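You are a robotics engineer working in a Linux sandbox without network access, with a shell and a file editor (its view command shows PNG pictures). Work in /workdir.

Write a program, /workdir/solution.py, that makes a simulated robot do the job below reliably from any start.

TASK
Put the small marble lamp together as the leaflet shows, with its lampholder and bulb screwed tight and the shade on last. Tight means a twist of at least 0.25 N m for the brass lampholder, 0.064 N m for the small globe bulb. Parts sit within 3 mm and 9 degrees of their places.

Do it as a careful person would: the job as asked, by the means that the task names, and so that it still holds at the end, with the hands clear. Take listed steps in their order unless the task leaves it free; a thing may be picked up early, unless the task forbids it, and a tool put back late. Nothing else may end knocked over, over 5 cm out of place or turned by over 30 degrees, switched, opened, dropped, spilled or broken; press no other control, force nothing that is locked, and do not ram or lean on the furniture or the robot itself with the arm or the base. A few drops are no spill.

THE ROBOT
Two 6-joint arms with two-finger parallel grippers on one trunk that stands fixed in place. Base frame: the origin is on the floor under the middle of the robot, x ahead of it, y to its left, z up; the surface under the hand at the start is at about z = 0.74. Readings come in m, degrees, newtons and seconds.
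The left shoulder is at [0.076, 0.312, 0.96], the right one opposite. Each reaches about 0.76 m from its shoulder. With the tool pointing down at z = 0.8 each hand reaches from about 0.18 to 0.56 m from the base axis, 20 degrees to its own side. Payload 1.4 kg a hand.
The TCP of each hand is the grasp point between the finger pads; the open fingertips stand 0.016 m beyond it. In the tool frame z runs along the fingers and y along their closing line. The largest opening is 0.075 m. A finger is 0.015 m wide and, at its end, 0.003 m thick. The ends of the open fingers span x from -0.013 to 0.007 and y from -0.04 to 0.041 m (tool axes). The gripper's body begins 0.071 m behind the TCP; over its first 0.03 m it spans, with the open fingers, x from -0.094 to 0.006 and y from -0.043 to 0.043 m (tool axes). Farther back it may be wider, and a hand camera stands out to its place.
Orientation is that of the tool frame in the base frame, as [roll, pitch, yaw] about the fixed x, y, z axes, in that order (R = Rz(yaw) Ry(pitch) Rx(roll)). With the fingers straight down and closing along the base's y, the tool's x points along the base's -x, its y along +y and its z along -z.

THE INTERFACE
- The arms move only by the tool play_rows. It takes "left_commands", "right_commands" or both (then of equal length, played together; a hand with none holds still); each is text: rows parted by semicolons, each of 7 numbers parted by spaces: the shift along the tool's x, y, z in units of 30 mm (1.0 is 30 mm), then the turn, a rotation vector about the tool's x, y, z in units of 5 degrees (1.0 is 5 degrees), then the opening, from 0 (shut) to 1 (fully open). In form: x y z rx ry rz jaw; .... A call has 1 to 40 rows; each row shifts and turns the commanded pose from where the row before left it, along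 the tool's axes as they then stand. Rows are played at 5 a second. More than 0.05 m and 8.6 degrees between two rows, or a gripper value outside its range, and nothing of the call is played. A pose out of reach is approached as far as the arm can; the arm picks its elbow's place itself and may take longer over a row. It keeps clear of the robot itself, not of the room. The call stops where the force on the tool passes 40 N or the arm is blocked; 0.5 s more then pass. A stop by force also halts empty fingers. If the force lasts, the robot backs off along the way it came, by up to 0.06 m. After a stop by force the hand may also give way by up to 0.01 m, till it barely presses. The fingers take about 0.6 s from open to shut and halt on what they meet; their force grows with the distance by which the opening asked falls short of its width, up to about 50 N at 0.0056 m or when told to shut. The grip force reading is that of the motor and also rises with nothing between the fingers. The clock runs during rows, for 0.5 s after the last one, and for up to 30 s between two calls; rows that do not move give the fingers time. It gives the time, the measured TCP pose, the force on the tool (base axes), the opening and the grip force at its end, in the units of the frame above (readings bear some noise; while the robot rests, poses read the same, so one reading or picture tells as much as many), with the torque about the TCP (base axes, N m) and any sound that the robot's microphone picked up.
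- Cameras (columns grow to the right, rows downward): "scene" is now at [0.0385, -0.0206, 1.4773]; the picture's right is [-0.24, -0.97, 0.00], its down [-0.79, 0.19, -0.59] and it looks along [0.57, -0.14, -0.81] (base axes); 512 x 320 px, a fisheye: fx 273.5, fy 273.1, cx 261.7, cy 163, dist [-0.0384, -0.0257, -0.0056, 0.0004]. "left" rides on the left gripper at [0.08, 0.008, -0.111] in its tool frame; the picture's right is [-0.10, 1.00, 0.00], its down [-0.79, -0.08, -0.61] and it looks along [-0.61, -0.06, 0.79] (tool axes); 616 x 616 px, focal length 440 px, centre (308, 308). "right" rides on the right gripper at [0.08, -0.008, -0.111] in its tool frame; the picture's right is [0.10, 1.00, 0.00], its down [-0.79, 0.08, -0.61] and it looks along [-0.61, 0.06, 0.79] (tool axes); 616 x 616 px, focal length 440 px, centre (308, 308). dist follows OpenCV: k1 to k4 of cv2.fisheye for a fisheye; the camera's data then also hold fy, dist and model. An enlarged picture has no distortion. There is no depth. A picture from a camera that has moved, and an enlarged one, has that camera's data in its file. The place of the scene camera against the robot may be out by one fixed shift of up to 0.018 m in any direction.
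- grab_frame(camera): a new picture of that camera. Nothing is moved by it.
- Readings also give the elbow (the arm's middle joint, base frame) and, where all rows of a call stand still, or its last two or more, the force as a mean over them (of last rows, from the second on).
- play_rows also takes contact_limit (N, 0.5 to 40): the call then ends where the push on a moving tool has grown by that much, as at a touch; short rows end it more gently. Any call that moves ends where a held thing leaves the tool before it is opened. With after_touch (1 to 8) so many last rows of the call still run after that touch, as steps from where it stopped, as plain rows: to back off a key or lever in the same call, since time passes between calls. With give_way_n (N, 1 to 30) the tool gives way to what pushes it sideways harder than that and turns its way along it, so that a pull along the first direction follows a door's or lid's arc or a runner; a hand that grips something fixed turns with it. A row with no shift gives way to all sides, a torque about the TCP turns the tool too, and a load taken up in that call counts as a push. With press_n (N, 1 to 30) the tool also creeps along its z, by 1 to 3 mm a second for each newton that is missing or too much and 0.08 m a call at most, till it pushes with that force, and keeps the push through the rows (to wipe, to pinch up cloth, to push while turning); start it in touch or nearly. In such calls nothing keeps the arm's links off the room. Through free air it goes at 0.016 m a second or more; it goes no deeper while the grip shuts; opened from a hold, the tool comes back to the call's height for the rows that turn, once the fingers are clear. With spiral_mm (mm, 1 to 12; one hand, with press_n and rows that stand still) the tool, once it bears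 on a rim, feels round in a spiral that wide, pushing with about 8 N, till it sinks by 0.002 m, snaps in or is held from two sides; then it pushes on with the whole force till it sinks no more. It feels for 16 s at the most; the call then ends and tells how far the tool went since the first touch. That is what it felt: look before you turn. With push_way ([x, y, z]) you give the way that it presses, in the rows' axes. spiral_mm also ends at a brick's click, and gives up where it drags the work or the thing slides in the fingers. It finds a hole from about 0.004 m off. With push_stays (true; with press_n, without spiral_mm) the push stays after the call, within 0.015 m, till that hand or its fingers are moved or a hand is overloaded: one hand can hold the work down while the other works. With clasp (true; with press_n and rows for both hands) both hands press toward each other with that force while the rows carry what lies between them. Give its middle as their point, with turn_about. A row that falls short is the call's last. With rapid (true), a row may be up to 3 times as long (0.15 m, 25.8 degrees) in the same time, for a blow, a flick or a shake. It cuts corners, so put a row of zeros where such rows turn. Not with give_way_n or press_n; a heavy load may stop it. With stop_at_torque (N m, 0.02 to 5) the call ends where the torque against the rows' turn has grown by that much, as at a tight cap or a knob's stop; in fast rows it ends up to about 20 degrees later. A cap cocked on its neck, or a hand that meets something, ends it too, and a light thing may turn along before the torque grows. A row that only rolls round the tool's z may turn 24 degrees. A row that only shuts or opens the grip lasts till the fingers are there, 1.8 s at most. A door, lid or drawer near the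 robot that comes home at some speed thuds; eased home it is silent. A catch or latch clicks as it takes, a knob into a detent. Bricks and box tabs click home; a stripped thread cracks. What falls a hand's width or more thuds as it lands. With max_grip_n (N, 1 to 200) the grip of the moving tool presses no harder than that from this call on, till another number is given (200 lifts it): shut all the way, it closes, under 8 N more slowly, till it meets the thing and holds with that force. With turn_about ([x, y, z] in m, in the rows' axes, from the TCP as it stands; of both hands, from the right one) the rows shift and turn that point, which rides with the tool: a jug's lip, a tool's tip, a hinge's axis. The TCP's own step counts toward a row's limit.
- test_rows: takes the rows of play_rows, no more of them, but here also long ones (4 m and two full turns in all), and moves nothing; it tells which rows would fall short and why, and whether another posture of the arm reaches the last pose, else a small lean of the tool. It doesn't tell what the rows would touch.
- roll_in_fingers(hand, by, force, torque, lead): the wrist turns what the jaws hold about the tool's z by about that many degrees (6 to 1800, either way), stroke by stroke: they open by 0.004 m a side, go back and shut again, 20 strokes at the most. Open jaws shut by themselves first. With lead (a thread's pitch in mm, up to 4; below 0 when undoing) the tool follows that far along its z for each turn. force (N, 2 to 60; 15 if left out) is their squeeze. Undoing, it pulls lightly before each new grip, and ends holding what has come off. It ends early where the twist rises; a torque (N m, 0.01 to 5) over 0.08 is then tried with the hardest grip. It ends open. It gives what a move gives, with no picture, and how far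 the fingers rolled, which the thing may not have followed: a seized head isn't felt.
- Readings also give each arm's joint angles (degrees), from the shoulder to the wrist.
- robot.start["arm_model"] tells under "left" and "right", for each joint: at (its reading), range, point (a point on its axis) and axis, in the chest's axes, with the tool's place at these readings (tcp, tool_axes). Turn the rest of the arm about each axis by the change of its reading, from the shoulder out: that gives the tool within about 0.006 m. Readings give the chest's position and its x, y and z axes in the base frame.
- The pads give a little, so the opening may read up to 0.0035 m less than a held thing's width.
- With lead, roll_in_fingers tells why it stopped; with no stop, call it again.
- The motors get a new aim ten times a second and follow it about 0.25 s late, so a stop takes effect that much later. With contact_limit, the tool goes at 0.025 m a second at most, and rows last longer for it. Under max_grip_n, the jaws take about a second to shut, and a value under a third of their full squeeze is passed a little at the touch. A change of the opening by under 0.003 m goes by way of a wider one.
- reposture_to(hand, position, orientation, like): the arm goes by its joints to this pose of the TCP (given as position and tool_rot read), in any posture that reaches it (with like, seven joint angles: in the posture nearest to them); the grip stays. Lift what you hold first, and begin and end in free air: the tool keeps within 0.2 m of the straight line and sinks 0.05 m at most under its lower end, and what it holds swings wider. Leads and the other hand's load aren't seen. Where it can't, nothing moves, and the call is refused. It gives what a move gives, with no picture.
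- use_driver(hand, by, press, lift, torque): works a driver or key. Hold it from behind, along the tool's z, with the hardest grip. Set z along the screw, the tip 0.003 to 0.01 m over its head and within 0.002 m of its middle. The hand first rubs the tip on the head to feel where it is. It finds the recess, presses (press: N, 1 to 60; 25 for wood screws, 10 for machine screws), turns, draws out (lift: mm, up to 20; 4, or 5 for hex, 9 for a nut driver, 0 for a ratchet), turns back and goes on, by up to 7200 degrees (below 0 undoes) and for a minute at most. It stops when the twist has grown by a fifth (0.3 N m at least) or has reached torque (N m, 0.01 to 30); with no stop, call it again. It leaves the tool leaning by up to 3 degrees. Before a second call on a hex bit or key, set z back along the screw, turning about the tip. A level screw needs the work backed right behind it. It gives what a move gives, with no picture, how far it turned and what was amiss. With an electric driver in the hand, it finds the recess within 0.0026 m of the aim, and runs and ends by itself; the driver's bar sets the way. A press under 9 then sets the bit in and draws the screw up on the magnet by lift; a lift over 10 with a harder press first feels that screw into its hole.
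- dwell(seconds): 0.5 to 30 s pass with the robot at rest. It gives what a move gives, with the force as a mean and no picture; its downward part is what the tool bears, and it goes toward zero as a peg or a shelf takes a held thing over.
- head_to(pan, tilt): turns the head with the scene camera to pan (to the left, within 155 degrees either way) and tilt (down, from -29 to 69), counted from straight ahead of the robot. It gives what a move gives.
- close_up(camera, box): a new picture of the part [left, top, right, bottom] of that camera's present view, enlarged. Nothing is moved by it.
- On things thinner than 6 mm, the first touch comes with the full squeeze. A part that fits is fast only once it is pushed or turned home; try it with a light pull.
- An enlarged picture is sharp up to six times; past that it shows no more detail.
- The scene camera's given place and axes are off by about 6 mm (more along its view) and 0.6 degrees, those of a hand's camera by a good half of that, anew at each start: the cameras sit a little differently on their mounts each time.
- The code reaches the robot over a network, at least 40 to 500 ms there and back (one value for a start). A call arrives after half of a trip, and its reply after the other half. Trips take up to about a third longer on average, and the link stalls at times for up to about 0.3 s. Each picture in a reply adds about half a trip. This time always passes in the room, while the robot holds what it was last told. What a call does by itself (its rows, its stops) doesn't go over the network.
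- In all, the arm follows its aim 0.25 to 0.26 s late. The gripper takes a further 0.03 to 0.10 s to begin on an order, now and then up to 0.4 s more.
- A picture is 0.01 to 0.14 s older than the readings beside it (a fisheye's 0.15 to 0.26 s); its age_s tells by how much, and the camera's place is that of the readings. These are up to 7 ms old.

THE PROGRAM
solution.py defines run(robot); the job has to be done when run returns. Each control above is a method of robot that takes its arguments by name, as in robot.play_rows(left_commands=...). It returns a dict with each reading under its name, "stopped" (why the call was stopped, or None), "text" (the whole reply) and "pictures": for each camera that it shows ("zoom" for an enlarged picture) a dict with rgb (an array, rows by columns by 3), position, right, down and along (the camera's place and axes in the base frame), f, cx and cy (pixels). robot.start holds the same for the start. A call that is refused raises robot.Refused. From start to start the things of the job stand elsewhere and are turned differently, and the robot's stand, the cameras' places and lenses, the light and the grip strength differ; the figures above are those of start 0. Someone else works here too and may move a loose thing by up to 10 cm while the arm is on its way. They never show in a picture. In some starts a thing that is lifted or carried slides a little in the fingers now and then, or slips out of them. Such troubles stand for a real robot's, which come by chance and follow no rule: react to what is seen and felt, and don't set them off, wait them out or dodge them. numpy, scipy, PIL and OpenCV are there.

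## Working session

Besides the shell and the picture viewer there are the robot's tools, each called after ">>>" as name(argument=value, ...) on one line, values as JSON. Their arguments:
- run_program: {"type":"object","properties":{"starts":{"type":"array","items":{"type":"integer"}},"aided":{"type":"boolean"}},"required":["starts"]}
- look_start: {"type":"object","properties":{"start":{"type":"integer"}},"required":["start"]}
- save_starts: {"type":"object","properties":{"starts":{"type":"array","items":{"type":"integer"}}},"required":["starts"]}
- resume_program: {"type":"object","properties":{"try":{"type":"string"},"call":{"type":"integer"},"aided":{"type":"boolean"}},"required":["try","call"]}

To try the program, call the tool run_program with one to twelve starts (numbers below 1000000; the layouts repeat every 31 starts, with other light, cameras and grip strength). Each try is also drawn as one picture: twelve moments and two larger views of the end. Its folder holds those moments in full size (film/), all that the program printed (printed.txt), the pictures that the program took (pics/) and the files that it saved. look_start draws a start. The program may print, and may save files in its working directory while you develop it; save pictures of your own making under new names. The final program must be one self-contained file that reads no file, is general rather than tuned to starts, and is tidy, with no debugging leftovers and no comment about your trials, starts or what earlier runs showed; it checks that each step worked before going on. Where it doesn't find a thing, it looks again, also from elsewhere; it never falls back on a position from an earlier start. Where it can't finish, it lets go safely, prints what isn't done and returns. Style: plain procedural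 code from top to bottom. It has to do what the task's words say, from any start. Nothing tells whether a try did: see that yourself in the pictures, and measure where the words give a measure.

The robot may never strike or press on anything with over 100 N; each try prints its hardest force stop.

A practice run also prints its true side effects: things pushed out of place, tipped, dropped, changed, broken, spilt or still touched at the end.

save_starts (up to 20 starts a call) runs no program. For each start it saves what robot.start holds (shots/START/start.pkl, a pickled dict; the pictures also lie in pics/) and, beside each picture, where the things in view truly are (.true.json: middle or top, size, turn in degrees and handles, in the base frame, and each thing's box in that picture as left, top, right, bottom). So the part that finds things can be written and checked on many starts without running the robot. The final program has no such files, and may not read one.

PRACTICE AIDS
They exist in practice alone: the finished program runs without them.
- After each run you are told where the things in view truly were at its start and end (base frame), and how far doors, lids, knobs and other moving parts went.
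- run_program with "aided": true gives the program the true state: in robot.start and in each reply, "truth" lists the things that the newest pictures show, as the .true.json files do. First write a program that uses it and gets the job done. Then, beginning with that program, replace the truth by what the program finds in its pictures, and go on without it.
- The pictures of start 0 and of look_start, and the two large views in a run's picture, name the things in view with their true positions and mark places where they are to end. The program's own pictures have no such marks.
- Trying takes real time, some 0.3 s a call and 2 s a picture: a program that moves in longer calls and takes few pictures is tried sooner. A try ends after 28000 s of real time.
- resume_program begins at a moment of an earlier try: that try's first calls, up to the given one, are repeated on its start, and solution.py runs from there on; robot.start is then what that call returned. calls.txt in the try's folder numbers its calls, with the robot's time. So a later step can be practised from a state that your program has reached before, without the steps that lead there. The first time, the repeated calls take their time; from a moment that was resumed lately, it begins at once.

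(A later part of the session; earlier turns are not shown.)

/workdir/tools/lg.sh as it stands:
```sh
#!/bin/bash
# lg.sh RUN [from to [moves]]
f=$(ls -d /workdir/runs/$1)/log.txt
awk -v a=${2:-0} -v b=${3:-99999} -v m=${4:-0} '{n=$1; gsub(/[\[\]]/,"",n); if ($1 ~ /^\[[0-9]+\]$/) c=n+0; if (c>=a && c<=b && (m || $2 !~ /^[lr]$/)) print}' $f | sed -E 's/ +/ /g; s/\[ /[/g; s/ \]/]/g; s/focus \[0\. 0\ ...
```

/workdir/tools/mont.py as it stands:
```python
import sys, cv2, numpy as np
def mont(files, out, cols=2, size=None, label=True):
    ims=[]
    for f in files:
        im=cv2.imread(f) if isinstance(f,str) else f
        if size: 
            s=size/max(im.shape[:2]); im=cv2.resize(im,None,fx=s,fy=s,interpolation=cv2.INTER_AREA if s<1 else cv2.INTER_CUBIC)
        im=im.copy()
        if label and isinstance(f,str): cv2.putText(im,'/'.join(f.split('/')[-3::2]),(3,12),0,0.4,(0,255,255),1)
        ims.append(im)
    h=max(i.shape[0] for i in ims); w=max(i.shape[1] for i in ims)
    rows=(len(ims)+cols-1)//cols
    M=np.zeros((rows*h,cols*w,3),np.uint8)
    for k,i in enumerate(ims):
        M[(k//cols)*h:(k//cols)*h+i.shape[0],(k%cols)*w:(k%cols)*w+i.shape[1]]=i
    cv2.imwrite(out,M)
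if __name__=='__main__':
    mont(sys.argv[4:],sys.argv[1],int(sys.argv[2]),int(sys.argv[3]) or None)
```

```bash
cd /workdir; F='\] (leaflet|shade|holder|ring|taper|bulb|flared|spokes|survey|attempt|tray)'; tools/lg.sh 048_start197 315 341 | grep -vE "$F" | cut -c1-190 ; echo;  tools/lg.sh 048_start198 270 303 | grep -vE "$F" | cut -c1-190; echo; tools/lg.sh 048_start196 485 625 | grep -vE "$F|green" | cut -c1-170; echo; tools/lg.sh 048_start187 42 130 | grep -vE "$F|green" | cut -c1-170; python3 tools/mont.py v/a.png 2 800 runs/048_start197/o0331_survey.jpg runs/048_start198/o0287_survey.jpg runs/048_start196/o058*_survey.jpg runs/048_start187/o00[56]*_survey.jpg
```

```text
[315] !! play_rows None heard: thud thud
[323] ** MOVED green marble block [0.028 -0.089 0.158] -162.0 90
[331] foot [404.1 -80.4 740.] yaw 0.0 lean 0.0 0.58 
[331] green [516.5 12.2 740.] yaw 13.7 lean 0.0 0.67 TRUE yaw -166.0 tilt 0 z [0.74 0.754] diff [-0.5 0.2 -0.]
[331] band [353.2 -278.1 740.] yaw 45.1 lean 0.0 0.42 TRUE yaw -45.0 tilt 0 z [0.74 0.745] diff [-0.8 -1.1 0.5]
[331] band [489.2 132.8 755.] yaw -0.4 lean 0.0 0.00 TRUE yaw -91.0 tilt 0 z [0.755 0.76] diff [-0.8 0.8 0.5]
[331] band [351.6 200.3 740.] yaw -89.9 lean 0.0 0.66 TRUE yaw 90.0 tilt 0 z [0.74 0.745] diff [-1.4 0.3 0.5]
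[331] ==== step 2 green
[331] TROUBLE no hand can take the green [assemble fit_part take reach_for]
[340] foot [404.1 -80.4 740.] yaw 0.0 lean 0.0 0.58 
[340] green [516.5 12.2 740.] yaw 13.7 lean 0.0 0.67 TRUE yaw -166.0 tilt 0 z [0.74 0.754] diff [-0.5 0.2 -0.]
[340] band [353.2 -278.1 740.] yaw 45.1 lean 0.0 0.42 TRUE yaw -45.0 tilt 0 z [0.74 0.745] diff [-0.8 -1.1 0.5]
[340] band [489.2 132.8 755.] yaw -0.4 lean 0.0 0.00 TRUE yaw -91.0 tilt 0 z [0.755 0.76] diff [-0.8 0.8 0.5]
[340] band [351.6 200.3 740.] yaw -89.9 lean 0.0 0.66 TRUE yaw 90.0 tilt 0 z [0.74 0.745] diff [-1.4 0.3 0.5]
[340] ==== step 2 green
[340] TROUBLE no hand can take the green [assemble fit_part take reach_for]

[272] DROP band [454.7 199.3 888.7] yaw 0.2 lean 0.7 mode 0.07
[273] !! play_rows None heard: thud
[287] foot [403.7 -81.8 740.] yaw -0.4 lean 0.0 0.64 TRUE yaw -90.0 tilt 0 z [0.74 0.931] diff [-1.3 -1.8 -0.]
[287] green [274.3 -15.8 740.] yaw 36.5 lean 0.0 0.75 TRUE yaw -143.0 tilt 0 z [0.74 0.754] diff [-0.7 -0.8 -0.]
[287] band [270.6 -200.4 740.] yaw -0.4 lean 0.0 0.69 TRUE yaw -90.0 tilt 0 z [0.74 0.745] diff [-2.4 -1.4 0.5]
[287] green [360.3 156.1 740.] yaw -30.1 lean 0.0 0.82 TRUE yaw -120.0 tilt 180 z [0.74 0.754] diff [1.3 -0.9 0.]
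[287] band [269.6 200. 740.] yaw -89.7 lean 0.0 0.64 TRUE yaw -90.0 tilt 180 z [0.768 0.774] diff [-0.4 -2. -28.5]
[287] ==== step 1 band
[287] TROUBLE no hand can take the band [assemble fit_part take reach_for]
[296] foot [403.7 -81.8 740.] yaw -0.4 lean 0.0 0.64 TRUE yaw -90.0 tilt 0 z [0.74 0.931] diff [-1.3 -1.8 -0.]
[296] green [274.3 -15.8 740.] yaw 36.5 lean 0.0 0.75 TRUE yaw -143.0 tilt 0 z [0.74 0.754] diff [-0.7 -0.8 -0.]
[296] band [270.6 -200.4 740.] yaw -0.4 lean 0.0 0.69 TRUE yaw -90.0 tilt 0 z [0.74 0.745] diff [-2.4 -1.4 0.5]
[296] green [360.3 156.1 740.] yaw -30.1 lean 0.0 0.82 TRUE yaw -120.0 tilt 180 z [0.74 0.754] diff [1.3 -0.9 0.]
[296] band [269.6 200. 740.] yaw -89.7 lean 0.0 0.64 TRUE yaw -90.0 tilt 180 z [0.768 0.774] diff [-0.4 -2. -28.5]
[296] band [513.2 -428.7 755.6] yaw -13.1 lean 55.0 0.13 TRUE yaw -90.0 tilt 0 z [0.74 0.745] diff [242.2 -230.1 15.]
[296] ==== step 1 band
[298] look right band False [band 0.25/100] tool [0. 0. -0. 0. 0. 0.] focus [0. -0. 0. 0.] TRUE yaw -90.0 tilt 0 z [0.74 0.745] diff [242.2 -230.1 15.]
[299] askew False [513.2 -428.7 755.6] yaw -13.1 lean 55.0 TRUE yaw -90.0 tilt 0 z [0.74 0.745] diff [242.2 -230.1 15.]
[300] look right band False [band 0.13/95] tool [0. 0. -0. 0. 0. 0.] focus [0. -0. 0. 0.] TRUE yaw -90.0 tilt 0 z [0.74 0.745] diff [242.2 -230.1 15.]
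[302] look right band False [band 0.16/96] tool [0. 0. -0. 0. 0. 0.] focus [0. -0. 0. 0.] TRUE yaw -90.0 tilt 0 z [0.74 0.745] diff [242.2 -230.1 15.]
[302] TROUBLE the band isnt where it should be [assemble fit_part take check_look]

[490] band [169.9 -558.8 965.7] yaw -141.5 lean 36.8 0.00 TRUE yaw 39.0 tilt 150 z [0.954 0.977] diff [4.9 -6.9 2.7]
[490] foot [403.1 -28.9 740.] yaw 0.4 lean 0.0 0.75 
[490] band [485.9 317.4 755.] yaw 0.5 lean 0.0 0.00 TRUE yaw -90.0 tilt 0 z [0.755 0.76] diff [-4.1 2.4 0.5]
[490] band [359.1 112.7 740.] yaw -30.3 lean 0.0 0.53 TRUE yaw -31.0 tilt 0 z [0.74 0.745] diff [-1.9 0.7 0.5]
[491] DROP band [323.2 -415.2 897.5] yaw -141.1 lean 36.5 mode 0.96
[498] ** MOVED brass band [0.321 -0.432 0.75] -72.0 162
[506] foot [403.1 -28.9 740.] yaw 0.4 lean 0.0 0.75 
[506] band [485.9 317.4 755.] yaw 0.5 lean 0.0 0.00 TRUE yaw -90.0 tilt 0 z [0.755 0.76] diff [-4.1 2.4 0.5]
[506] band [359.1 112.7 740.] yaw -30.3 lean 0.0 0.53 TRUE yaw -31.0 tilt 0 z [0.74 0.745] diff [-1.9 0.7 0.5]
[506] band [324. -434.4 740.] yaw 17.5 lean 0.0 0.44 TRUE yaw -72.0 tilt 162 z [0.74 0.761] diff [3. -2.4 -7.5]
[506] ==== step 1 band
[508] look right band False [band 0.43/116] tool [-0. -0. 0. 0. 0. 0.] focus [-0. 0. -0. 0.] TRUE yaw -72.0 tilt 162 z [0.74 0.761] diff [3. -2.4 -7.5]
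[509] askew True [322.3 -432.7 747.5] yaw -73.5 lean 17.5 TRUE yaw -72.0 tilt 162 z [0.74 0.761] diff [1. -1.4 -0.1]
[511] look right band True [band 0.71/105] tool [0.9 0.4 -1.5 -0.1 0. 0.1] focus [-0.5 0.6 -0. -0.1] TRUE yaw -72.0 tilt 162 z [0.74 0.761] diff [0.6 -0.8 -0.2]
[512] askew False [321.8 -432.1 747.4] yaw -73.6 lean 17.5 TRUE yaw -72.0 tilt 162 z [0.74 0.761] diff [0.6 -0.8 -0.2]
[513] look right band True [band 0.70/105] tool [0.1 0.2 -0.1 -0. -0. 0.] focus [0.1 0.2 -0. -0.] TRUE yaw -72.0 tilt 162 z [0.74 0.761] diff [0.7 -0.6 -0.2]
[518] look right band True [band 0.69/106] tool [0.1 -0.3 0.4 -0. -0. 0.] focus [0.1 0.9 -0.1 -0.3] TRUE yaw -72.0 tilt 162 z [0.74 0.761] diff [0.7 0.3 -0.3]
[521] !! play_rows stopped in row 3 right hand: the held thing left the tool; the commanded pose is now the measured one stopped in row 3 right hand: the held thing left 
[521] TROUBLE the right arm stopped: stopped in row 3 right hand: the held thing left the tool; the commanded pose is now the measured one [assemble fit_part take lift st
[526] ** MOVED brass band [0.315 -0.428 0.745] -79.0 174
[534] foot [403.1 -28.9 740.] yaw 0.4 lean 0.0 0.75 
[534] band [485.9 317.4 755.] yaw 0.5 lean 0.0 0.00 TRUE yaw -90.0 tilt 0 z [0.755 0.76] diff [-4.1 2.4 0.5]
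[534] band [359.1 112.7 740.] yaw -30.3 lean 0.0 0.53 TRUE yaw -31.0 tilt 0 z [0.74 0.745] diff [-1.9 0.7 0.5]
[534] band [316.6 -428.7 740.] yaw 9.8 lean 0.0 0.64 TRUE yaw -79.0 tilt 174 z [0.74 0.749] diff [1.6 -0.7 -2.5]
[534] ==== step 1 band
[536] look right band True [band 0.75/114] tool [0.2 0.5 -1.2 -0.1 0. 0.1] focus [-0.1 -0.5 -0. -0.6] TRUE yaw -79.0 tilt 174 z [0.74 0.749] diff [1.5 -1.2 -2.5]
[537] askew False [316.5 -429.2 740.] yaw 9.2 lean 0.0 TRUE yaw -79.0 tilt 174 z [0.74 0.749] diff [1.5 -1.2 -2.5]
[538] look right band True [band 0.74/113] tool [0. 0. -0.1 -0. -0. 0.] focus [0.1 0. -0. -0.5] TRUE yaw -79.0 tilt 174 z [0.74 0.749] diff [1.5 -1.1 -2.5]
[542] look right band True [band 0.65/122] tool [0.4 0.4 -0.3 -0. -0. 0.1] focus [-0.5 -0.6 -0. -1.3] TRUE yaw -79.0 tilt 174 z [0.74 0.749] diff [1. -1.8 -2.5]
[549] !! play_rows stopped in row 1 right hand: the held thing left the tool; the commanded pose is now the measured one stopped in row 1 right hand: the held thing left 
[549] TROUBLE the right arm stopped: stopped in row 1 right hand: the held thing left the tool; the commanded pose is now the measured one [assemble fit_part put_down tra
[554] ** MOVED brass band [0.312 -0.429 0.742] -86.0 180
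[562] foot [403.1 -28.9 740.] yaw 0.4 lean 0.0 0.75 
[562] band [485.9 317.4 755.] yaw 0.5 lean 0.0 0.00 TRUE yaw -90.0 tilt 0 z [0.755 0.76] diff [-4.1 2.4 0.5]
[562] band [359.1 112.7 740.] yaw -30.3 lean 0.0 0.53 TRUE yaw -31.0 tilt 0 z [0.74 0.745] diff [-1.9 0.7 0.5]
[562] band [313.3 -428.5 740.] yaw 4.5 lean 0.0 0.65 TRUE yaw -86.0 tilt 180 z [0.74 0.745] diff [1.3 0.5 0.5]
[575] ==== step 1 band
[575] TROUBLE no hand can take the band [assemble fit_part take reach_for]
[587] foot [403.1 -28.9 740.] yaw 0.4 lean 0.0 0.75 
[587] band [484.9 318. 755.] yaw 0.4 lean 0.0 0.00 TRUE yaw -90.0 tilt 0 z [0.755 0.76] diff [-5.1 3. 0.5]
[587] band [313.3 -428.5 740.] yaw 4.5 lean 0.0 0.65 TRUE yaw -86.0 tilt 180 z [0.74 0.745] diff [1.3 0.5 0.5]
[587] band [359.1 112.7 740.] yaw -30.3 lean 0.0 0.52 TRUE yaw -31.0 tilt 0 z [0.74 0.745] diff [-1.9 0.7 0.5]
[587] ==== step 1 band
[589] look right band True [band 0.66/108] tool [0.2 -0.3 -1. -0.3 -0.1 -0.] focus [0.2 0.8 -0.1 -0.2] TRUE yaw -86.0 tilt 180 z [0.74 0.745] diff [1.5 1.3 0.4]
[590] askew False [313.5 -427.7 739.9] yaw 4.3 lean 0.0 TRUE yaw -86.0 tilt 180 z [0.74 0.745] diff [1.5 1.3 0.4]
[591] look right band True [band 0.68/108] tool [0.1 0.1 -0.1 -0. -0. -0.] focus [0.1 0.1 -0.1 -0.1] TRUE yaw -86.0 tilt 180 z [0.74 0.745] diff [1.6 1.4 0.4]
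[598] look right band True [band 0.80/100] tool [0.6 -0.3 1. -0.1 -0.1 -0.] focus [-0.4 1.4 -0.1 -0.1] TRUE yaw -86.0 tilt 180 z [0.74 0.745] diff [1.1 2.8 0.2]
[599] TROUBLE the right hand touches something [assemble fit_part take settle]
[612] foot [403.1 -28.9 740.] yaw 0.4 lean 0.0 0.75 
[612] band [484.9 318. 755.] yaw 0.4 lean 0.0 0.00 TRUE yaw -90.0 tilt 0 z [0.755 0.76] diff [-5.1 3. 0.5]
[612] band [359.1 112.7 740.] yaw -30.3 lean 0.0 0.52 TRUE yaw -31.0 tilt 0 z [0.74 0.745] diff [-1.9 0.7 0.5]
[612] band [313.3 -428.5 740.] yaw 4.5 lean 0.0 0.64 TRUE yaw -86.0 tilt 180 z [0.74 0.745] diff [1.3 0.5 0.5]
[612] ==== step 1 band
[614] look right band True [band 0.64/109] tool [0.3 -0.3 -1. -0.2 -0. -0.] focus [0.1 0.9 -0.1 -0.2] TRUE yaw -86.0 tilt 180 z [0.74 0.745] diff [1.4 1.3 0.4]
[615] askew False [313.4 -427.7 739.9] yaw 4.3 lean 0.0 TRUE yaw -86.0 tilt 180 z [0.74 0.745] diff [1.4 1.3 0.4]
[616] look right band True [band 0.67/108] tool [0.1 0.1 -0. -0. -0. -0.] focus [0.1 0.1 -0.1 -0.1] TRUE yaw -86.0 tilt 180 z [0.74 0.745] diff [1.5 1.5 0.4]
[622] look right band True [band 0.75/100] tool [0.3 -0.3 0.7 -0. -0.1 -0.] focus [-0.1 1.3 -0.1 -0.] TRUE yaw -86.0 tilt 180 z [0.74 0.745] diff [1.5 2.7 0.3]
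[623] TROUBLE the right hand touches something [assemble fit_part take settle]

[45] DROP band [340.1 -2.8 950.1] yaw -0.2 lean 0.7 mode 0.78
[46] !! play_rows None heard: thud
[53] ** MOVED brass band [0.332 -0.002 0.757] -90.0 126
[61] foot [403.8 19.2 740.] yaw -0.0 lean 0.0 0.51 
[61] band [489.6 294.7 755.] yaw 1.0 lean 0.0 0.00 TRUE yaw -90.0 tilt 0 z [0.755 0.76] diff [-0.4 -0.3 0.5]
[61] band [489.7 365.1 755.] yaw 0.4 lean 0.0 0.00 TRUE yaw -90.0 tilt 0 z [0.755 0.76] diff [-0.3 0.1 0.5]
[61] band [333.2 -2.9 755.6] yaw 179.8 lean 55.0 0.73 TRUE yaw -90.0 tilt 126 z [0.74 0.774] diff [-0.8 -0.9 -0.]
[61] ==== step 1 band
[61] TROUBLE no hand can take the band [assemble fit_part take reach_for]
[70] foot [403.8 19.2 740.] yaw -0.0 lean 0.0 0.51 
[70] band [489.6 294.7 755.] yaw 1.0 lean 0.0 0.00 TRUE yaw -90.0 tilt 0 z [0.755 0.76] diff [-0.4 -0.3 0.5]
[70] band [489.7 365.1 755.] yaw 0.4 lean 0.0 0.00 TRUE yaw -90.0 tilt 0 z [0.755 0.76] diff [-0.3 0.1 0.5]
[70] band [333.2 -2.9 755.6] yaw 179.8 lean 55.0 0.73 TRUE yaw -90.0 tilt 126 z [0.74 0.774] diff [-0.8 -0.9 -0.]
[70] ==== step 1 band
[70] TROUBLE no hand can take the band [assemble fit_part take reach_for]
[79] foot [403.8 19.2 740.] yaw -0.0 lean 0.0 0.51 
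[79] band [489.6 294.7 755.] yaw 1.0 lean 0.0 0.00 TRUE yaw -90.0 tilt 0 z [0.755 0.76] diff [-0.4 -0.3 0.5]
[79] band [489.7 365.1 755.] yaw 0.4 lean 0.0 0.00 TRUE yaw -90.0 tilt 0 z [0.755 0.76] diff [-0.3 0.1 0.5]
[79] band [333.2 -2.9 755.6] yaw 179.8 lean 55.0 0.73 TRUE yaw -90.0 tilt 126 z [0.74 0.774] diff [-0.8 -0.9 -0.]
[85] ==== step 1 band
[89] ** MOVED marble lamp foot [0.405 0.04 0.846] -90.0 11
[89] look right band False [band 0.07/39] tool [0. -0. 0. 0. 0. 0.] focus [-0. 0. 0. 0.] TRUE yaw -90.0 tilt 118 z [0.74 0.776] diff [4.4 2.8 -7.7]
[90] askew True [326.7 -5.5 760.4] yaw -152.2 lean 59.9 TRUE yaw -90.0 tilt 118 z [0.74 0.776] diff [-4.5 -3.6 3.7]
[90] TROUBLE no hand can take the band [assemble fit_part take reach_for]
[96] ** MOVED brass band [0.335 -0.001 0.742] -80.0 180
[104] foot [415.1 36.1 740.] yaw 13.0 lean 0.0 0.71 
[104] band [489.6 294.7 755.] yaw 0.8 lean 0.0 0.00 TRUE yaw -90.0 tilt 0 z [0.755 0.76] diff [-0.4 -0.3 0.5]
[104] band [489.7 365.2 755.] yaw 0.4 lean 0.0 0.00 TRUE yaw -90.0 tilt 0 z [0.755 0.76] diff [-0.3 0.2 0.5]
[104] band [334.1 -1.7 740.] yaw 9.0 lean 0.0 0.66 TRUE yaw -80.0 tilt 180 z [0.74 0.745] diff [-0.9 -0.7 0.5]
[104] ==== step 1 band
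[107] ** MOVED marble lamp foot [0.416 0.037 0.835] -77.0 0
[107] look left band True [band 0.93/67] tool [-0.1 0.6 -1.2 0.2 -0. -0.3] focus [0.9 0.4 0. 0.4] TRUE yaw -80.0 tilt 180 z [0.74 0.745] diff [-0. -0.3 0.5]
[108] askew False [335. -1.3 740.] yaw 9.4 lean 0.0 TRUE yaw -80.0 tilt 180 z [0.74 0.745] diff [-0. -0.3 0.5]
[109] look left band True [band 0.94/67] tool [0. 0.1 0. -0. -0. -0.] focus [0. -0. -0. 0.] TRUE yaw -80.0 tilt 180 z [0.74 0.745] diff [-0. -0.3 0.5]
[113] look left band True [band 0.95/22] tool [-0.6 0.3 -0.3 0. -0.1 -0.1] focus [-2.8 -0.5 -0.1 -0.1] TRUE yaw -80.0 tilt 180 z [0.74 0.745] diff [-2.8 -0.8 0.4]
[124] look left band True [band 0.00/0 0.00/0 band 0.88/58 0.00/0 band 0.76/115 0.76/54] tool [-0.1 -1.1 -0.1 -0.3 -0.2 0.1] focus [0.9 -1.9 -0.5 -0.1] TRUE yaw -75.0 til
[124] held [352.2 199.4 770.5] yaw 14.9 lean 0.2 in hand [-0.5 -1. 0.7 0.1 -0. 0.3] to lamp [-24.5 173.3 30.5] TRUE yaw -75.0 tilt 180 z [0.771 0.776] diff [0.2 0.4 -1.]
```

```bash
cd /workdir; ls; wc -l src/*; cat tools/build.sh; cat src/40_arm.py
```

```text
pics
runs
shots
solution.py
src
src_031
src_037
src_039
src_040
src_041
src_042
src_043
src_047
start0
tools
v
    83 src/10_base.py
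    51 src/15_parts.py
    78 src/20_shapes.py
   203 src/30_vision.py
   171 src/35_find.py
   168 src/40_arm.py
   278 src/50_motion.py
   369 src/60_look.py
   142 src/70_plan.py
   307 src/80_job.py
   129 src/90_debug.py
    53 src/x0.py
   169 src/x1.py
    15 src/x10.py
     4 src/x11.py
    51 src/x12.py
    32 src/x2.py
    30 src/x3.py
    24 src/x4.py
    30 src/x5.py
    22 src/x6.py
    11 src/x7.py
    14 src/x8.py
    36 src/x9.py
  2470 total
#!/bin/bash
# build.sh [final | state.pkl] [extra.py]
cd /workdir
cat src/[1-8]*.py > solution.py
[ "$1" = final ] && exit
cat src/90_debug.py >> solution.py
for a in "$@"; do case $a in
*.pkl) python3 -c "import base64,zlib,sys;print('STATE=',repr(base64.b64encode(zlib.compress(open('$a','rb').read())).decode()))" >> solution.py; echo "STATE_NAME='$a'" >> solution.py;;
*.py) cat $a >> solution.py;;
esac; done
python3 -c "exec(open('solution.py').read().replace('open(\"log.txt\", \"w\")','None'))"


# ---------------------------------------------------------------- the arm's geometry

JOINT_LOW = np.array([-148, -88, 2, -88, -88, -118]) * DEG
JOINT_HIGH = np.array([148, 118, 175, 88, 88, 118]) * DEG


def joints_for(hand, T):
    """Joint angles for tool poses, the points (base, shoulder, elbow, wrist, hand's root) and the joints' axes."""
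    p, x, z = T[..., :3, 3], T[..., :3, 0], T[..., :3, 2]
    base = np.array([0.06, 0.3 * SIDE[hand], 0.96]) + 0 * p
    root = p - 0.044 * x - 0.1663 * z
    out = unit((root - base) * [1, 1, 0])
    side = np.cross(UP, out)
    swing = (z * side).sum(-1)
    link = unit(z - swing[..., None] * side)
    wrist, shoulder = root - 0.074 * link, base + 0.02 * out
    ahead, above = ((wrist - shoulder) * out).sum(-1), (wrist - shoulder)[..., 2]
    span, upper, fore = np.hypot(ahead, above), 0.264, np.hypot(0.245, 0.06)
    at_shoulder = np.arccos(np.clip((upper ** 2 + span ** 2 - fore ** 2) / (2 * upper * span), -1, 1))
    at_elbow = np.arccos(np.clip((span ** 2 - upper ** 2 - fore ** 2) / (2 * upper * fore), -1, 1))
    lean, bend = np.arctan2(ahead, above) - at_shoulder, at_elbow + np.arctan2(0.06, 0.245)
    pitch = wrap(np.arctan2((link * out).sum(-1), link[..., 2]) - lean - bend)
    hinge = np.cross(link, side)
    roll = np.arctan2((np.cross(-hinge, x) * z).sum(-1), -(hinge * x).sum(-1))
    elbow = shoulder + upper * (np.sin(lean)[..., None] * out + np.cos(lean)[..., None] * UP)
    angles = [np.arctan2(out[..., 1], out[..., 0]), lean, bend, pitch, np.arcsin(swing.clip(-1, 1)), roll]
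    points, axes = [base, shoulder, elbow, wrist, root, root], [UP + 0 * p, side, side, side, hinge, z]
    return np.stack(angles, -1), np.stack(points, -2), np.stack(axes, -2)


def joint_room(arm, T):
    """How far the nearest joint reads from its end, or the elbow from being stretched out."""
    angles = joints_for(arm["name"], T)[0] + arm["misread"]
    return np.minimum(np.minimum(angles - JOINT_LOW, JOINT_HIGH - angles).min(-1), (angles[..., 2] - 24 * DEG) / 2)


def within_range(hand, T):
    """The pose, turned on its spot as far as it takes to keep the joints off their ends."""
    for _ in range(4):
        angles, _, axes = joints_for(hand, T)
        T = pose(T[:3, 3], rot((angles.clip(JOINT_LOW + DEG, JOINT_HIGH - DEG) - angles) @ axes) @ T[:3, :3])
    return T


def finger_shape(side):
    levels = [(17, -7, 4), (-14, -31, 10), (-38, -44, 20), (-71, -94, 28)]
    return [solid([(x, side * y, z) for z, far, thick in pair for x in (far, 7) for y in (-0.3, thick)])
            for pair in zip(levels, levels[1:])]


def finger_lines(side):
    """A finger's outline as the hand's own camera sees it."""
    return [wire(*[(6, side * y, z) for y, z in ((0.5, 16), (2, 16), (3, 13.7), (8.6, -14), (18.7, -38))]),
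            wire((-5.5, 0, 15.2), (-13, 0, 7.5), (-27, 0, -11), (-40, 0, -35))]


FINGERS = [finger_shape(1), finger_shape(-1)]
FINGER_LINES = [finger_lines(1), finger_lines(-1)]
PALM = [box((-94, 6), (-50, 50), (-100, -56)), box((-76, -12), (-32, 32), (-200, -100))]
STICK = [box((-12, 78), (-12, 12), (-126, -112)), box((74, 102), (-20, 20), (-135, -107))]
LINKS = [[square((70, -35), (70, 300))],
         [solid([(x, y, z) for z, top in ((-35, -90), (285, -35)) for x in (top, 35) for y in (-35, 35)])],
         [square((70, -35), (70, 110)), box((-85, -30), (-32, 32), (42, 106))]]
TRUNK = {"shape": [box((-200, 162), (-433, 433), (830, 860))], "T": np.eye(4)}
TRUNK_CORNER = TRUNK["shape"][0]["points"].max(0)
CAMERA = np.array([0.08, 0, -0.111])


def fingers_at(T, opening, shapes=FINGERS):
    return [{"shape": shape, "T": T @ pose([0, side * opening / 2, 0])} for shape, side in zip(shapes, (1, -1))]


def hand_bodies(T, opening):
    return [{"shape": PALM, "T": T}] + fingers_at(T, opening)


def arm_bodies(hand, T, opening):
    _, points, axes = joints_for(hand, T)
    ways = unit(points[2:5] - points[1:4])
    links = [{"shape": shape, "T": pose(p, np.c_[np.cross(axes[1], z), axes[1], z])}
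             for shape, p, z in zip(LINKS, points[1:4], ways)]
    return hand_bodies(T, opening) + [{"shape": STICK, "T": T}] + links


def hand_balls(opening):
    """Balls (x, y, z, radius) that fill the hand, in the tool's frame."""
    rows = [(14, -5, 2, 3), (5, -13, 2.7, 4), (-6, -20, 3.6, 4), (-18, -27, 5, 4),
            (-32, -32, 8, 3), (-48, -58, 11, 3), (-64, -84, 12, 5)]
    fingers = [(x, side * (opening / MM / 2 + r), z, r)
               for side in (1, -1) for z, far, r, count in rows for x in np.linspace(6 - r, far, count)]
    palm = [(x, y, -80, 18) for x in (-10, -44, -78) for y in (-36, -12, 12, 36)]
    body = [(-44, 0, z, 40) for z in (-110, -140, -170)]
    camera = [(x, 0, -119, 10) for x in (10, 30, 50, 70)] + [(88, y, -121, 15) for y in (-8, 8)]
    return np.array(fingers + palm + body + camera) * MM


def clearance(centres, radii, bodies):
    """For each set of balls, the least gap to the bodies; gaps over 5 cm aren't told apart."""
    gaps = np.full(centres.shape[:-1], 0.05) + radii
    for body in bodies:
        local = apply(inv(body["T"]), centres)
        for piece in body["shape"]:
            if piece["hides"]:
                near = ((local - piece["middle"]) ** 2).sum(-1) < (piece["radius"] + gaps) ** 2
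                planes = piece["planes"]
                gaps[near] = np.minimum(gaps[near], (local[near] @ planes[:, :3].T + planes[:, 3]).max(-1))
    return (gaps - radii).min(-1)


def room(arm, poses, balls, bodies):
    """The arm's gap to the bodies, the table and the robot itself (also as it reads) at each pose."""
    poses = np.asarray(poses)
    _, points, axes = joints_for(arm["name"], poses)
    links = [points[:, k] + share * (points[:, k + 1] - points[:, k]) for k, share in
             ((1, 0.7), (2, 0), (2, 0.25), (2, 0.5), (2, 0.75), (3, 0), (3, 0.5))] + [points[:, 4] + 0.055 * axes[:, 4]]
    centres = np.concatenate([poses[:, None, :3, 3] + balls[:, :3] @ poses[:, :3, :3].transpose(0, 2, 1),
                              np.stack(links, 1)], 1)
    radii = np.r_[balls[:, 3], np.full(len(links), 0.045)]
    bulky = radii > 0.009
    table = (centres[:, bulky, 2] - radii[bulky]).min(1) - TABLE
    turn, shift = arm["misread"] @ axes, arm["misread"] @ np.cross(points, axes)
    as_read = centres + np.cross(turn[:, None], centres) + shift[:, None]
    beyond = (np.array([centres, as_read]) - TRUNK_CORNER).clip(0)
    trunk = (np.hypot(beyond[..., 0], beyond[..., 2]) - radii).min((0, 2)) - 3 * MM
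    camera = poses[:, :3, 3] + poses[:, :3, :3] @ CAMERA
    upper_arm = points[:, 1:2] + np.linspace(-0.4, 1, 15)[:, None] * (points[:, 2:3] - points[:, 1:2])
    own = np.linalg.norm(upper_arm - camera[:, None], axis=2).min(1) - 0.075
    gap = np.min([clearance(centres, radii, bodies), table, trunk], axis=0)
    return np.where(own > 0, gap, -1.0)


def screened(tools, targets, bodies):
    """The share of a thing at each target that the trunk and the bodies hide from a hand's camera at these poses."""
    cameras = tools[..., :3, 3] + tools[..., :3, :3] @ CAMERA
    return np.mean([hidden(cameras.reshape(-1, 3), targets.reshape(-1, 3) + [x, y, 0], bodies + [TRUNK])
                    for x, y in product((-0.015, 0, 0.015), repeat=2)], axis=0).reshape(cameras.shape[:-1])


def jacobian(hand, T, about):
    _, points, axes = joints_for(hand, T)
    return np.vstack([np.cross(axes, about - points).T, axes.T])


def error_model(hand, T, load, about):
    """The twist about a point that each unknown error of the arm gives to its camera.

    The errors are: joint offsets, joint scales, joint sag under weight, the place of the whole arm,
    a remainder that holds only near the present pose and, last, the camera's place on the hand.
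    """
    def shifted(point, axes=np.eye(3)):
        return np.block([[axes, np.cross(axes.T, about - point).T], [np.zeros((3, 3)), axes]])

    angles, points, axes = joints_for(hand, T)
    J = jacobian(hand, T, about)
    weights = [(15, points[1:3].mean(0)), (10, points[2:4].mean(0)), (4.5, points[3:5].mean(0)), (4, points[4]),
               (7, apply(T, [-0.042, 0, -0.085])), (load, T[:3, 3])]
    torques = [sum(np.cross(at - points[j], -UP * weight) @ axes[j] for weight, at in weights[j - 1:])
               for j in range(1, 5)]
    return np.hstack([J, J * (angles - [0, 0.4, 1.8, 0.6, 0, 0]), J[:, 1:5] * torques, shifted(points[0]),
                      shifted(T[:3, 3]), shifted(apply(T, CAMERA), T[:3, :3])])


ERROR_SPREAD = np.r_[[2.2 * DEG] * 6, [0.6 * DEG] * 6, np.array([0.1, 0.1, 0.6, 1]) * DEG,
                     np.array([8, 8, 6]) * MM, np.array([0.4, 0.4, 0.8]) * DEG,
                     [1.2 * MM] * 3, [0.3 * DEG] * 3, [4 * MM] * 3, [0.45 * DEG] * 3]
NEARBY, MOUNT = slice(-12, -6), slice(-6, None)
```

```bash
cd /workdir; cat src/50_motion.py
```

```text
# ---------------------------------------------------------------- moving

FULL_OPENING = 0.075
JOINT_STIFFNESS = np.array([80.0, 80.0, 80.0, 10.0, 10.0, 10.0])
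JOINT_FRICTION = np.array([0.2, 0.35, 0.35, 0.05, 0.03, 0.03])


def read_pose(reply, hand):
    turn = Rotation.from_euler("xyz", reply[hand + "_tool_rot"], degrees=True)
    return pose(reply[hand + "_position"], turn.as_matrix())


def new_arm(hand, reply):
    """An arm's state. Its aim is where it should read; its command also makes up for the load that it bears."""
    T = read_pose(reply, hand)
    return {"name": hand, "read": T, "aim": T, "command": T, "opening": reply[hand + "_opening"], "jaw": FULL_OPENING,
            "held": None, "hold": None, "load": 0.0, "twist": 0.0, "adrift": False, "calibrated": False,
            "errors": np.zeros(len(ERROR_SPREAD)), "doubt": np.diag(ERROR_SPREAD ** 2), "misread": np.zeros(6)}


def true_pose(arm, read=None):
    """Where the tool really is when it reads so, as far as the pictures have taught."""
    read = arm["read"] if read is None else read
    twist = error_model(arm["name"], read, arm["load"], read[:3, 3])[:, :-6] @ arm["errors"][:-6]
    return twisted(read, twist, read[:3, 3])


def reading_for(arm, T):
    read = T
    for _ in range(3):
        read = read @ inv(true_pose(arm, read)) @ T
    return read


def take_readings(arm, reply):
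    read = read_pose(reply, arm["name"])
    moved = twist_between(arm["read"], read, read[:3, 3])
    keep = np.ones(len(ERROR_SPREAD))
    keep[NEARBY] = np.exp(-np.linalg.norm(moved[:3]) / 0.3 - np.linalg.norm(moved[3:]) - 0.005)
    arm["errors"] = arm["errors"] * keep
    arm["doubt"] = arm["doubt"] * np.outer(keep, keep) + np.diag((1 - keep ** 2) * ERROR_SPREAD ** 2)
    arm["read"], arm["opening"], arm["twist"] = read, reply[arm["name"] + "_opening"], reply[arm["name"] + "_torque"][2]
    if arm["held"]:
        arm["held"]["T"] = true_pose(arm) @ arm["grip"]


def load_point(arm, T):
    return middle_of(dict(arm["held"], T=T @ arm["grip"])) if arm["held"] else T[:3, 3]


def command_for(arm, aim):
    torques = jacobian(arm["name"], aim, load_point(arm, aim))[2] * arm["load"]
    give = jacobian(arm["name"], aim, aim[:3, 3]) @ (torques / JOINT_STIFFNESS)
    return within_range(arm["name"], twisted(aim, give, aim[:3, 3]))


def felt(arm):
    """The force and torque on the tool beyond its load, from how far the soft joints are off their command."""
    hand, read = arm["name"], arm["read"]
    J = jacobian(hand, read, load_point(arm, read))
    torques = JOINT_STIFFNESS * (joints_for(hand, read)[0] - joints_for(hand, arm["command"])[0]) + J[2] * arm["load"]
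    weighted = J / JOINT_FRICTION ** 2
    return np.linalg.solve(weighted @ J.T + np.diag(np.array([3, 3, 5, 0.15, 0.15, 0.5]) ** -2), weighted @ torques)


def rows_to(arm, commands):
    """Rows in whole tenths of a millimetre and of a degree, and the command that they add up to."""
    rows, now = [], arm["command"]
    for goal in commands:
        way = inv(now) @ goal
        count = int(max(np.linalg.norm(way[:3, 3]) / 0.04, np.linalg.norm(rotvec(way[:3, :3])) / (8 * DEG))) + 1
        for left in range(count, 0, -1):
            way = inv(now) @ goal
            shift, turn = (way[:3, 3] / left).round(4), (rotvec(way[:3, :3]) / left / DEG).round(1)
            row = [*(shift / 0.03), *(turn / 5), arm["jaw"] / FULL_OPENING]
            rows.append(" ".join(f"{number:.5f}" for number in row))
            now = now @ pose(shift, rot(turn * DEG))
    return rows, now


def play(w, arm, aims, **options):
    """Take the arm through these aims. Returns why it stopped short, if it did."""
    rows, command = rows_to(arm, [command_for(arm, aim) for aim in aims])
    for first in range(0, len(rows), 40):
        reply = w["robot"].play_rows(**{arm["name"] + "_commands": ";".join(rows[first:first + 40])}, **options)
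        for hand in HANDS:
            take_readings(w[hand], reply)
        if reply["stopped"] or "out of reach" in reply["text"]:
            arm["aim"], arm["command"], arm["adrift"] = arm["read"], command_for(arm, arm["read"]), True
            return reply["stopped"] or "out of reach"
    arm["aim"], arm["command"] = aims[-1], command
    return None


def move(w, arm, aims, **options):
    stop = play(w, arm, aims, **options)
    if stop:
        raise RuntimeError(f"the {arm['name']} arm stopped: {stop}")


def way_to(arm, goal):
    now = true_pose(arm)
    return twist_between(now, goal, now[:3, 3])


def steer(w, arm, twist):
    """Shift the aim by what it takes to move the real tool by this twist."""
    now, count = true_pose(arm), int(np.linalg.norm(twist[:3]) / 0.015) + 1
    move(w, arm, [reading_for(arm, twisted(now, twist * (k + 1) / count, now[:3, 3])) @ inv(arm["read"]) @ arm["aim"]
                  for k in range(count)])


def rests(arm):
    return felt(arm)[2] > 4


def settle(w, arm, goal, within=0.9 * MM):
    """Work off what friction leaves between the tool and its goal, unless it comes to rest just above that."""
    for gain in (1.0, 0.9, 0.7, 0.7, 0.5, 0.5):
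        way = way_to(arm, goal)
        if rests(arm) and np.linalg.norm(way[:2]) < 3 * MM and abs(way[2]) < 6 * MM:
            return
        if np.linalg.norm(felt(arm)[:3]) > 7:
            raise RuntimeError(f"the {arm['name']} hand touches something")
        if np.linalg.norm(way[:3]) < within and np.linalg.norm(way[3:]) < within / 0.075:
            return
        steer(w, arm, gain * way)


def lower(w, arm, goal, step, guided=False, force=2.5):
    """Go straight down to the goal, or till the tool rests on something. Returns the height that is left.

    A guided tool is held on its line by what it carries, so it isn't steered sideways.
    """
    for _ in range(int(-way_to(arm, goal)[2] / step) + 12):
        way = way_to(arm, goal)
        if way[2] > -0.5 * MM or felt(arm)[2] > force:
            break
        twist = way * (0 if guided else 0.6)
        twist[2] = max(way[2] - 0.5 * MM, -step)
        steer(w, arm, twist)
    return -way_to(arm, goal)[2]


def lift(w, arm, height):
    steer(w, arm, np.r_[UP * height, 0, 0, 0])


def set_jaw(w, arm, opening, **options):
    arm["jaw"] = float(np.clip(opening, 0, FULL_OPENING))
    move(w, arm, [arm["aim"]] * 2, **options)


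def bear_down(w, arm, force):
    """Leave the held part's weight to what it rests on, and press it down lightly."""
    arm["load"] = -force
    move(w, arm, [arm["read"]])


def let_go(w, arm, opening):
    """Stop pushing but keep any twist, so that nothing is turned back, and open the fingers."""
    arm["held"], arm["load"], arm["aim"] = None, 0.0, pose(arm["read"][:3, 3], arm["aim"][:3, :3])
    set_jaw(w, arm, opening)


def find_command(w, arm):
    """Find the command anew after a trouble: it lies midway between where the arm rests coming from either side."""
    aim, about, lags = arm["aim"], arm["aim"][:3, 3], []
    for side in (1, -1):
        away = twisted(aim, jacobian(arm["name"], aim, about) @ np.array([1, 1, -1, 2, 2, 2]) * side * DEG, about)
        move(w, arm, [away, away, aim, aim])
        lags.append(twist_between(aim, arm["read"], about))
    arm["aim"], arm["command"] = (twisted(T, np.mean(lags, axis=0), about) for T in (aim, arm["command"]))
    arm["adrift"] = False


def stance_of(hand, T):
    """A pose as bearing, distance and height from the arm's base, heading against that bearing, and slant."""
    out, heading = T[:3, 3] - [0.06, 0.3 * SIDE[hand], 0], yaw_of(T)
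    bearing = np.arctan2(out[1], out[0])
    slant = np.arctan2(T[:2, 2] @ [np.cos(heading), np.sin(heading)], -T[2, 2])
    return np.array([bearing, np.hypot(*out[:2]), out[2], wrap(heading - bearing), slant])


def pose_at(hand, stance):
    bearing, distance, height, heading, slant = stance
    place = [0.06 + distance * np.cos(bearing), 0.3 * SIDE[hand] + distance * np.sin(bearing), height]
    return pose(place, tool_axes(bearing + heading, slant))


def things_but(w, *apart):
    return [thing for thing in w["things"] if not any(thing is one for one in apart)]


def obstacles(w, arm):
    other = w[OTHER[arm["name"]]]
    return things_but(w, arm["held"]) + arm_bodies(other["name"], true_pose(other), other["opening"])


def load_balls(kind, grip):
    points = np.concatenate([piece["points"] for piece in SHAPES[kind] if piece["hides"]])
    points = points[::len(points) // 40 + 1]
    points = np.r_[points, (points + points.mean(0) * [0, 0, 1]) / 2, points * [0, 0, 1]]
    return np.c_[apply(grip, points), np.full(len(points), 4 * MM)]


def detours(start, end):
    """Lists of stances to pass on the way: none, ones over the top, and scattered ones."""
    found = [[]]
    for height in np.arange(max(start[2], end[2]), 1.2, 0.035):
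        for distance in (1.0, 0.45, 0.36, 0.28):
            for calm in (1.0, 0.4):
                found.append([[s[0], min(s[1], distance), height, s[3] * calm, s[4] * calm + (1 - calm) * 45 * DEG]
                              for s in (start, end)])
    scatter = np.random.default_rng(0).normal(size=(150, 2, 5)) * [8 * DEG, 0.05, 0.08, 20 * DEG, 12 * DEG]
    scatter[..., 2] = np.abs(scatter[..., 2])
    return found + list(scatter + [start, end])


def eased(length):
    """Marks from 0 to this length, at most 1 apart and closer together at both ends."""
    count = np.arange(int(length) + 6)
    strides = np.minimum(np.minimum(count, count[::-1]) + 1, 6)
    return np.r_[0, np.cumsum(strides)] * length / strides.sum()


def route(w, arm, goal):
    """Poses along a short way to the goal that keeps well clear of things and of the joints' ends."""
    hand, bodies = arm["name"], obstacles(w, arm)
    balls = hand_balls(max(arm["opening"], arm["jaw"]))
    if arm["held"]:
        balls = np.r_[balls, load_balls(arm["held"]["kind"], arm["grip"])]
    start, end = stance_of(hand, true_pose(arm)), stance_of(hand, goal)
    stride = np.array([3 * DEG, 0.02, 0.02, 5 * DEG, 5 * DEG]) * (0.8 if arm["held"] else 1.1)
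    best = (np.inf, None)
    for detour in detours(start, end):
        stances = np.array([start, *detour, end])
        marks = np.r_[0, np.cumsum(np.abs(np.diff(stances, axis=0) / stride).max(1) + 1e-6)]
        if marks[-1] + 3 > best[0]:
            continue
        steps = eased(marks[-1])
        between = np.array([np.interp(steps, marks, values) for values in stances.T]).T
        poses = np.array([pose_at(hand, stance) for stance in between])
        joints = joint_room(arm, poses)
        if joints.min() < min(joints[0], joints[-1], 9 * DEG) - 1 * DEG:
            continue
        gaps = room(arm, poses, balls, bodies)
        ends, away = gaps[[0, -1], None].clip(-0.008), np.array([steps, steps[::-1]])
        needed = np.where(away < 7, ends, 1).min(0).clip(None, 0.013) - 0.004
        wanted = (ends + 0.004 * away).min(0).clip(None, 0.035)
        if (gaps > needed)[away.min(0) > 1].all():
            cost = marks[-1] + (wanted - gaps.clip(-0.008)).clip(0).sum() / MM
            best = min(best, (cost, poses), key=lambda entry: entry[0])
    if best[1] is None:
        raise RuntimeError(f"the {hand} arm has no free way")
    return [*best[1][1:-1], goal]


def travel(w, arm, goal):
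    aims = [reading_for(arm, T) for T in route(w, arm, goal)]
    move(w, arm, aims + aims[-1:])


def parking_pose(hand):
    return pose([0.17, 0.56 * SIDE[hand], 0.98], tool_axes(50 * DEG * SIDE[hand], 20 * DEG))


def parked(arm):
    return np.linalg.norm(way_to(arm, parking_pose(arm["name"]))[:3]) < 0.04


def park(w, arm):
    if not parked(arm):
        travel(w, arm, parking_pose(arm["name"]))
    if arm["adrift"]:
        find_command(w, arm)
```

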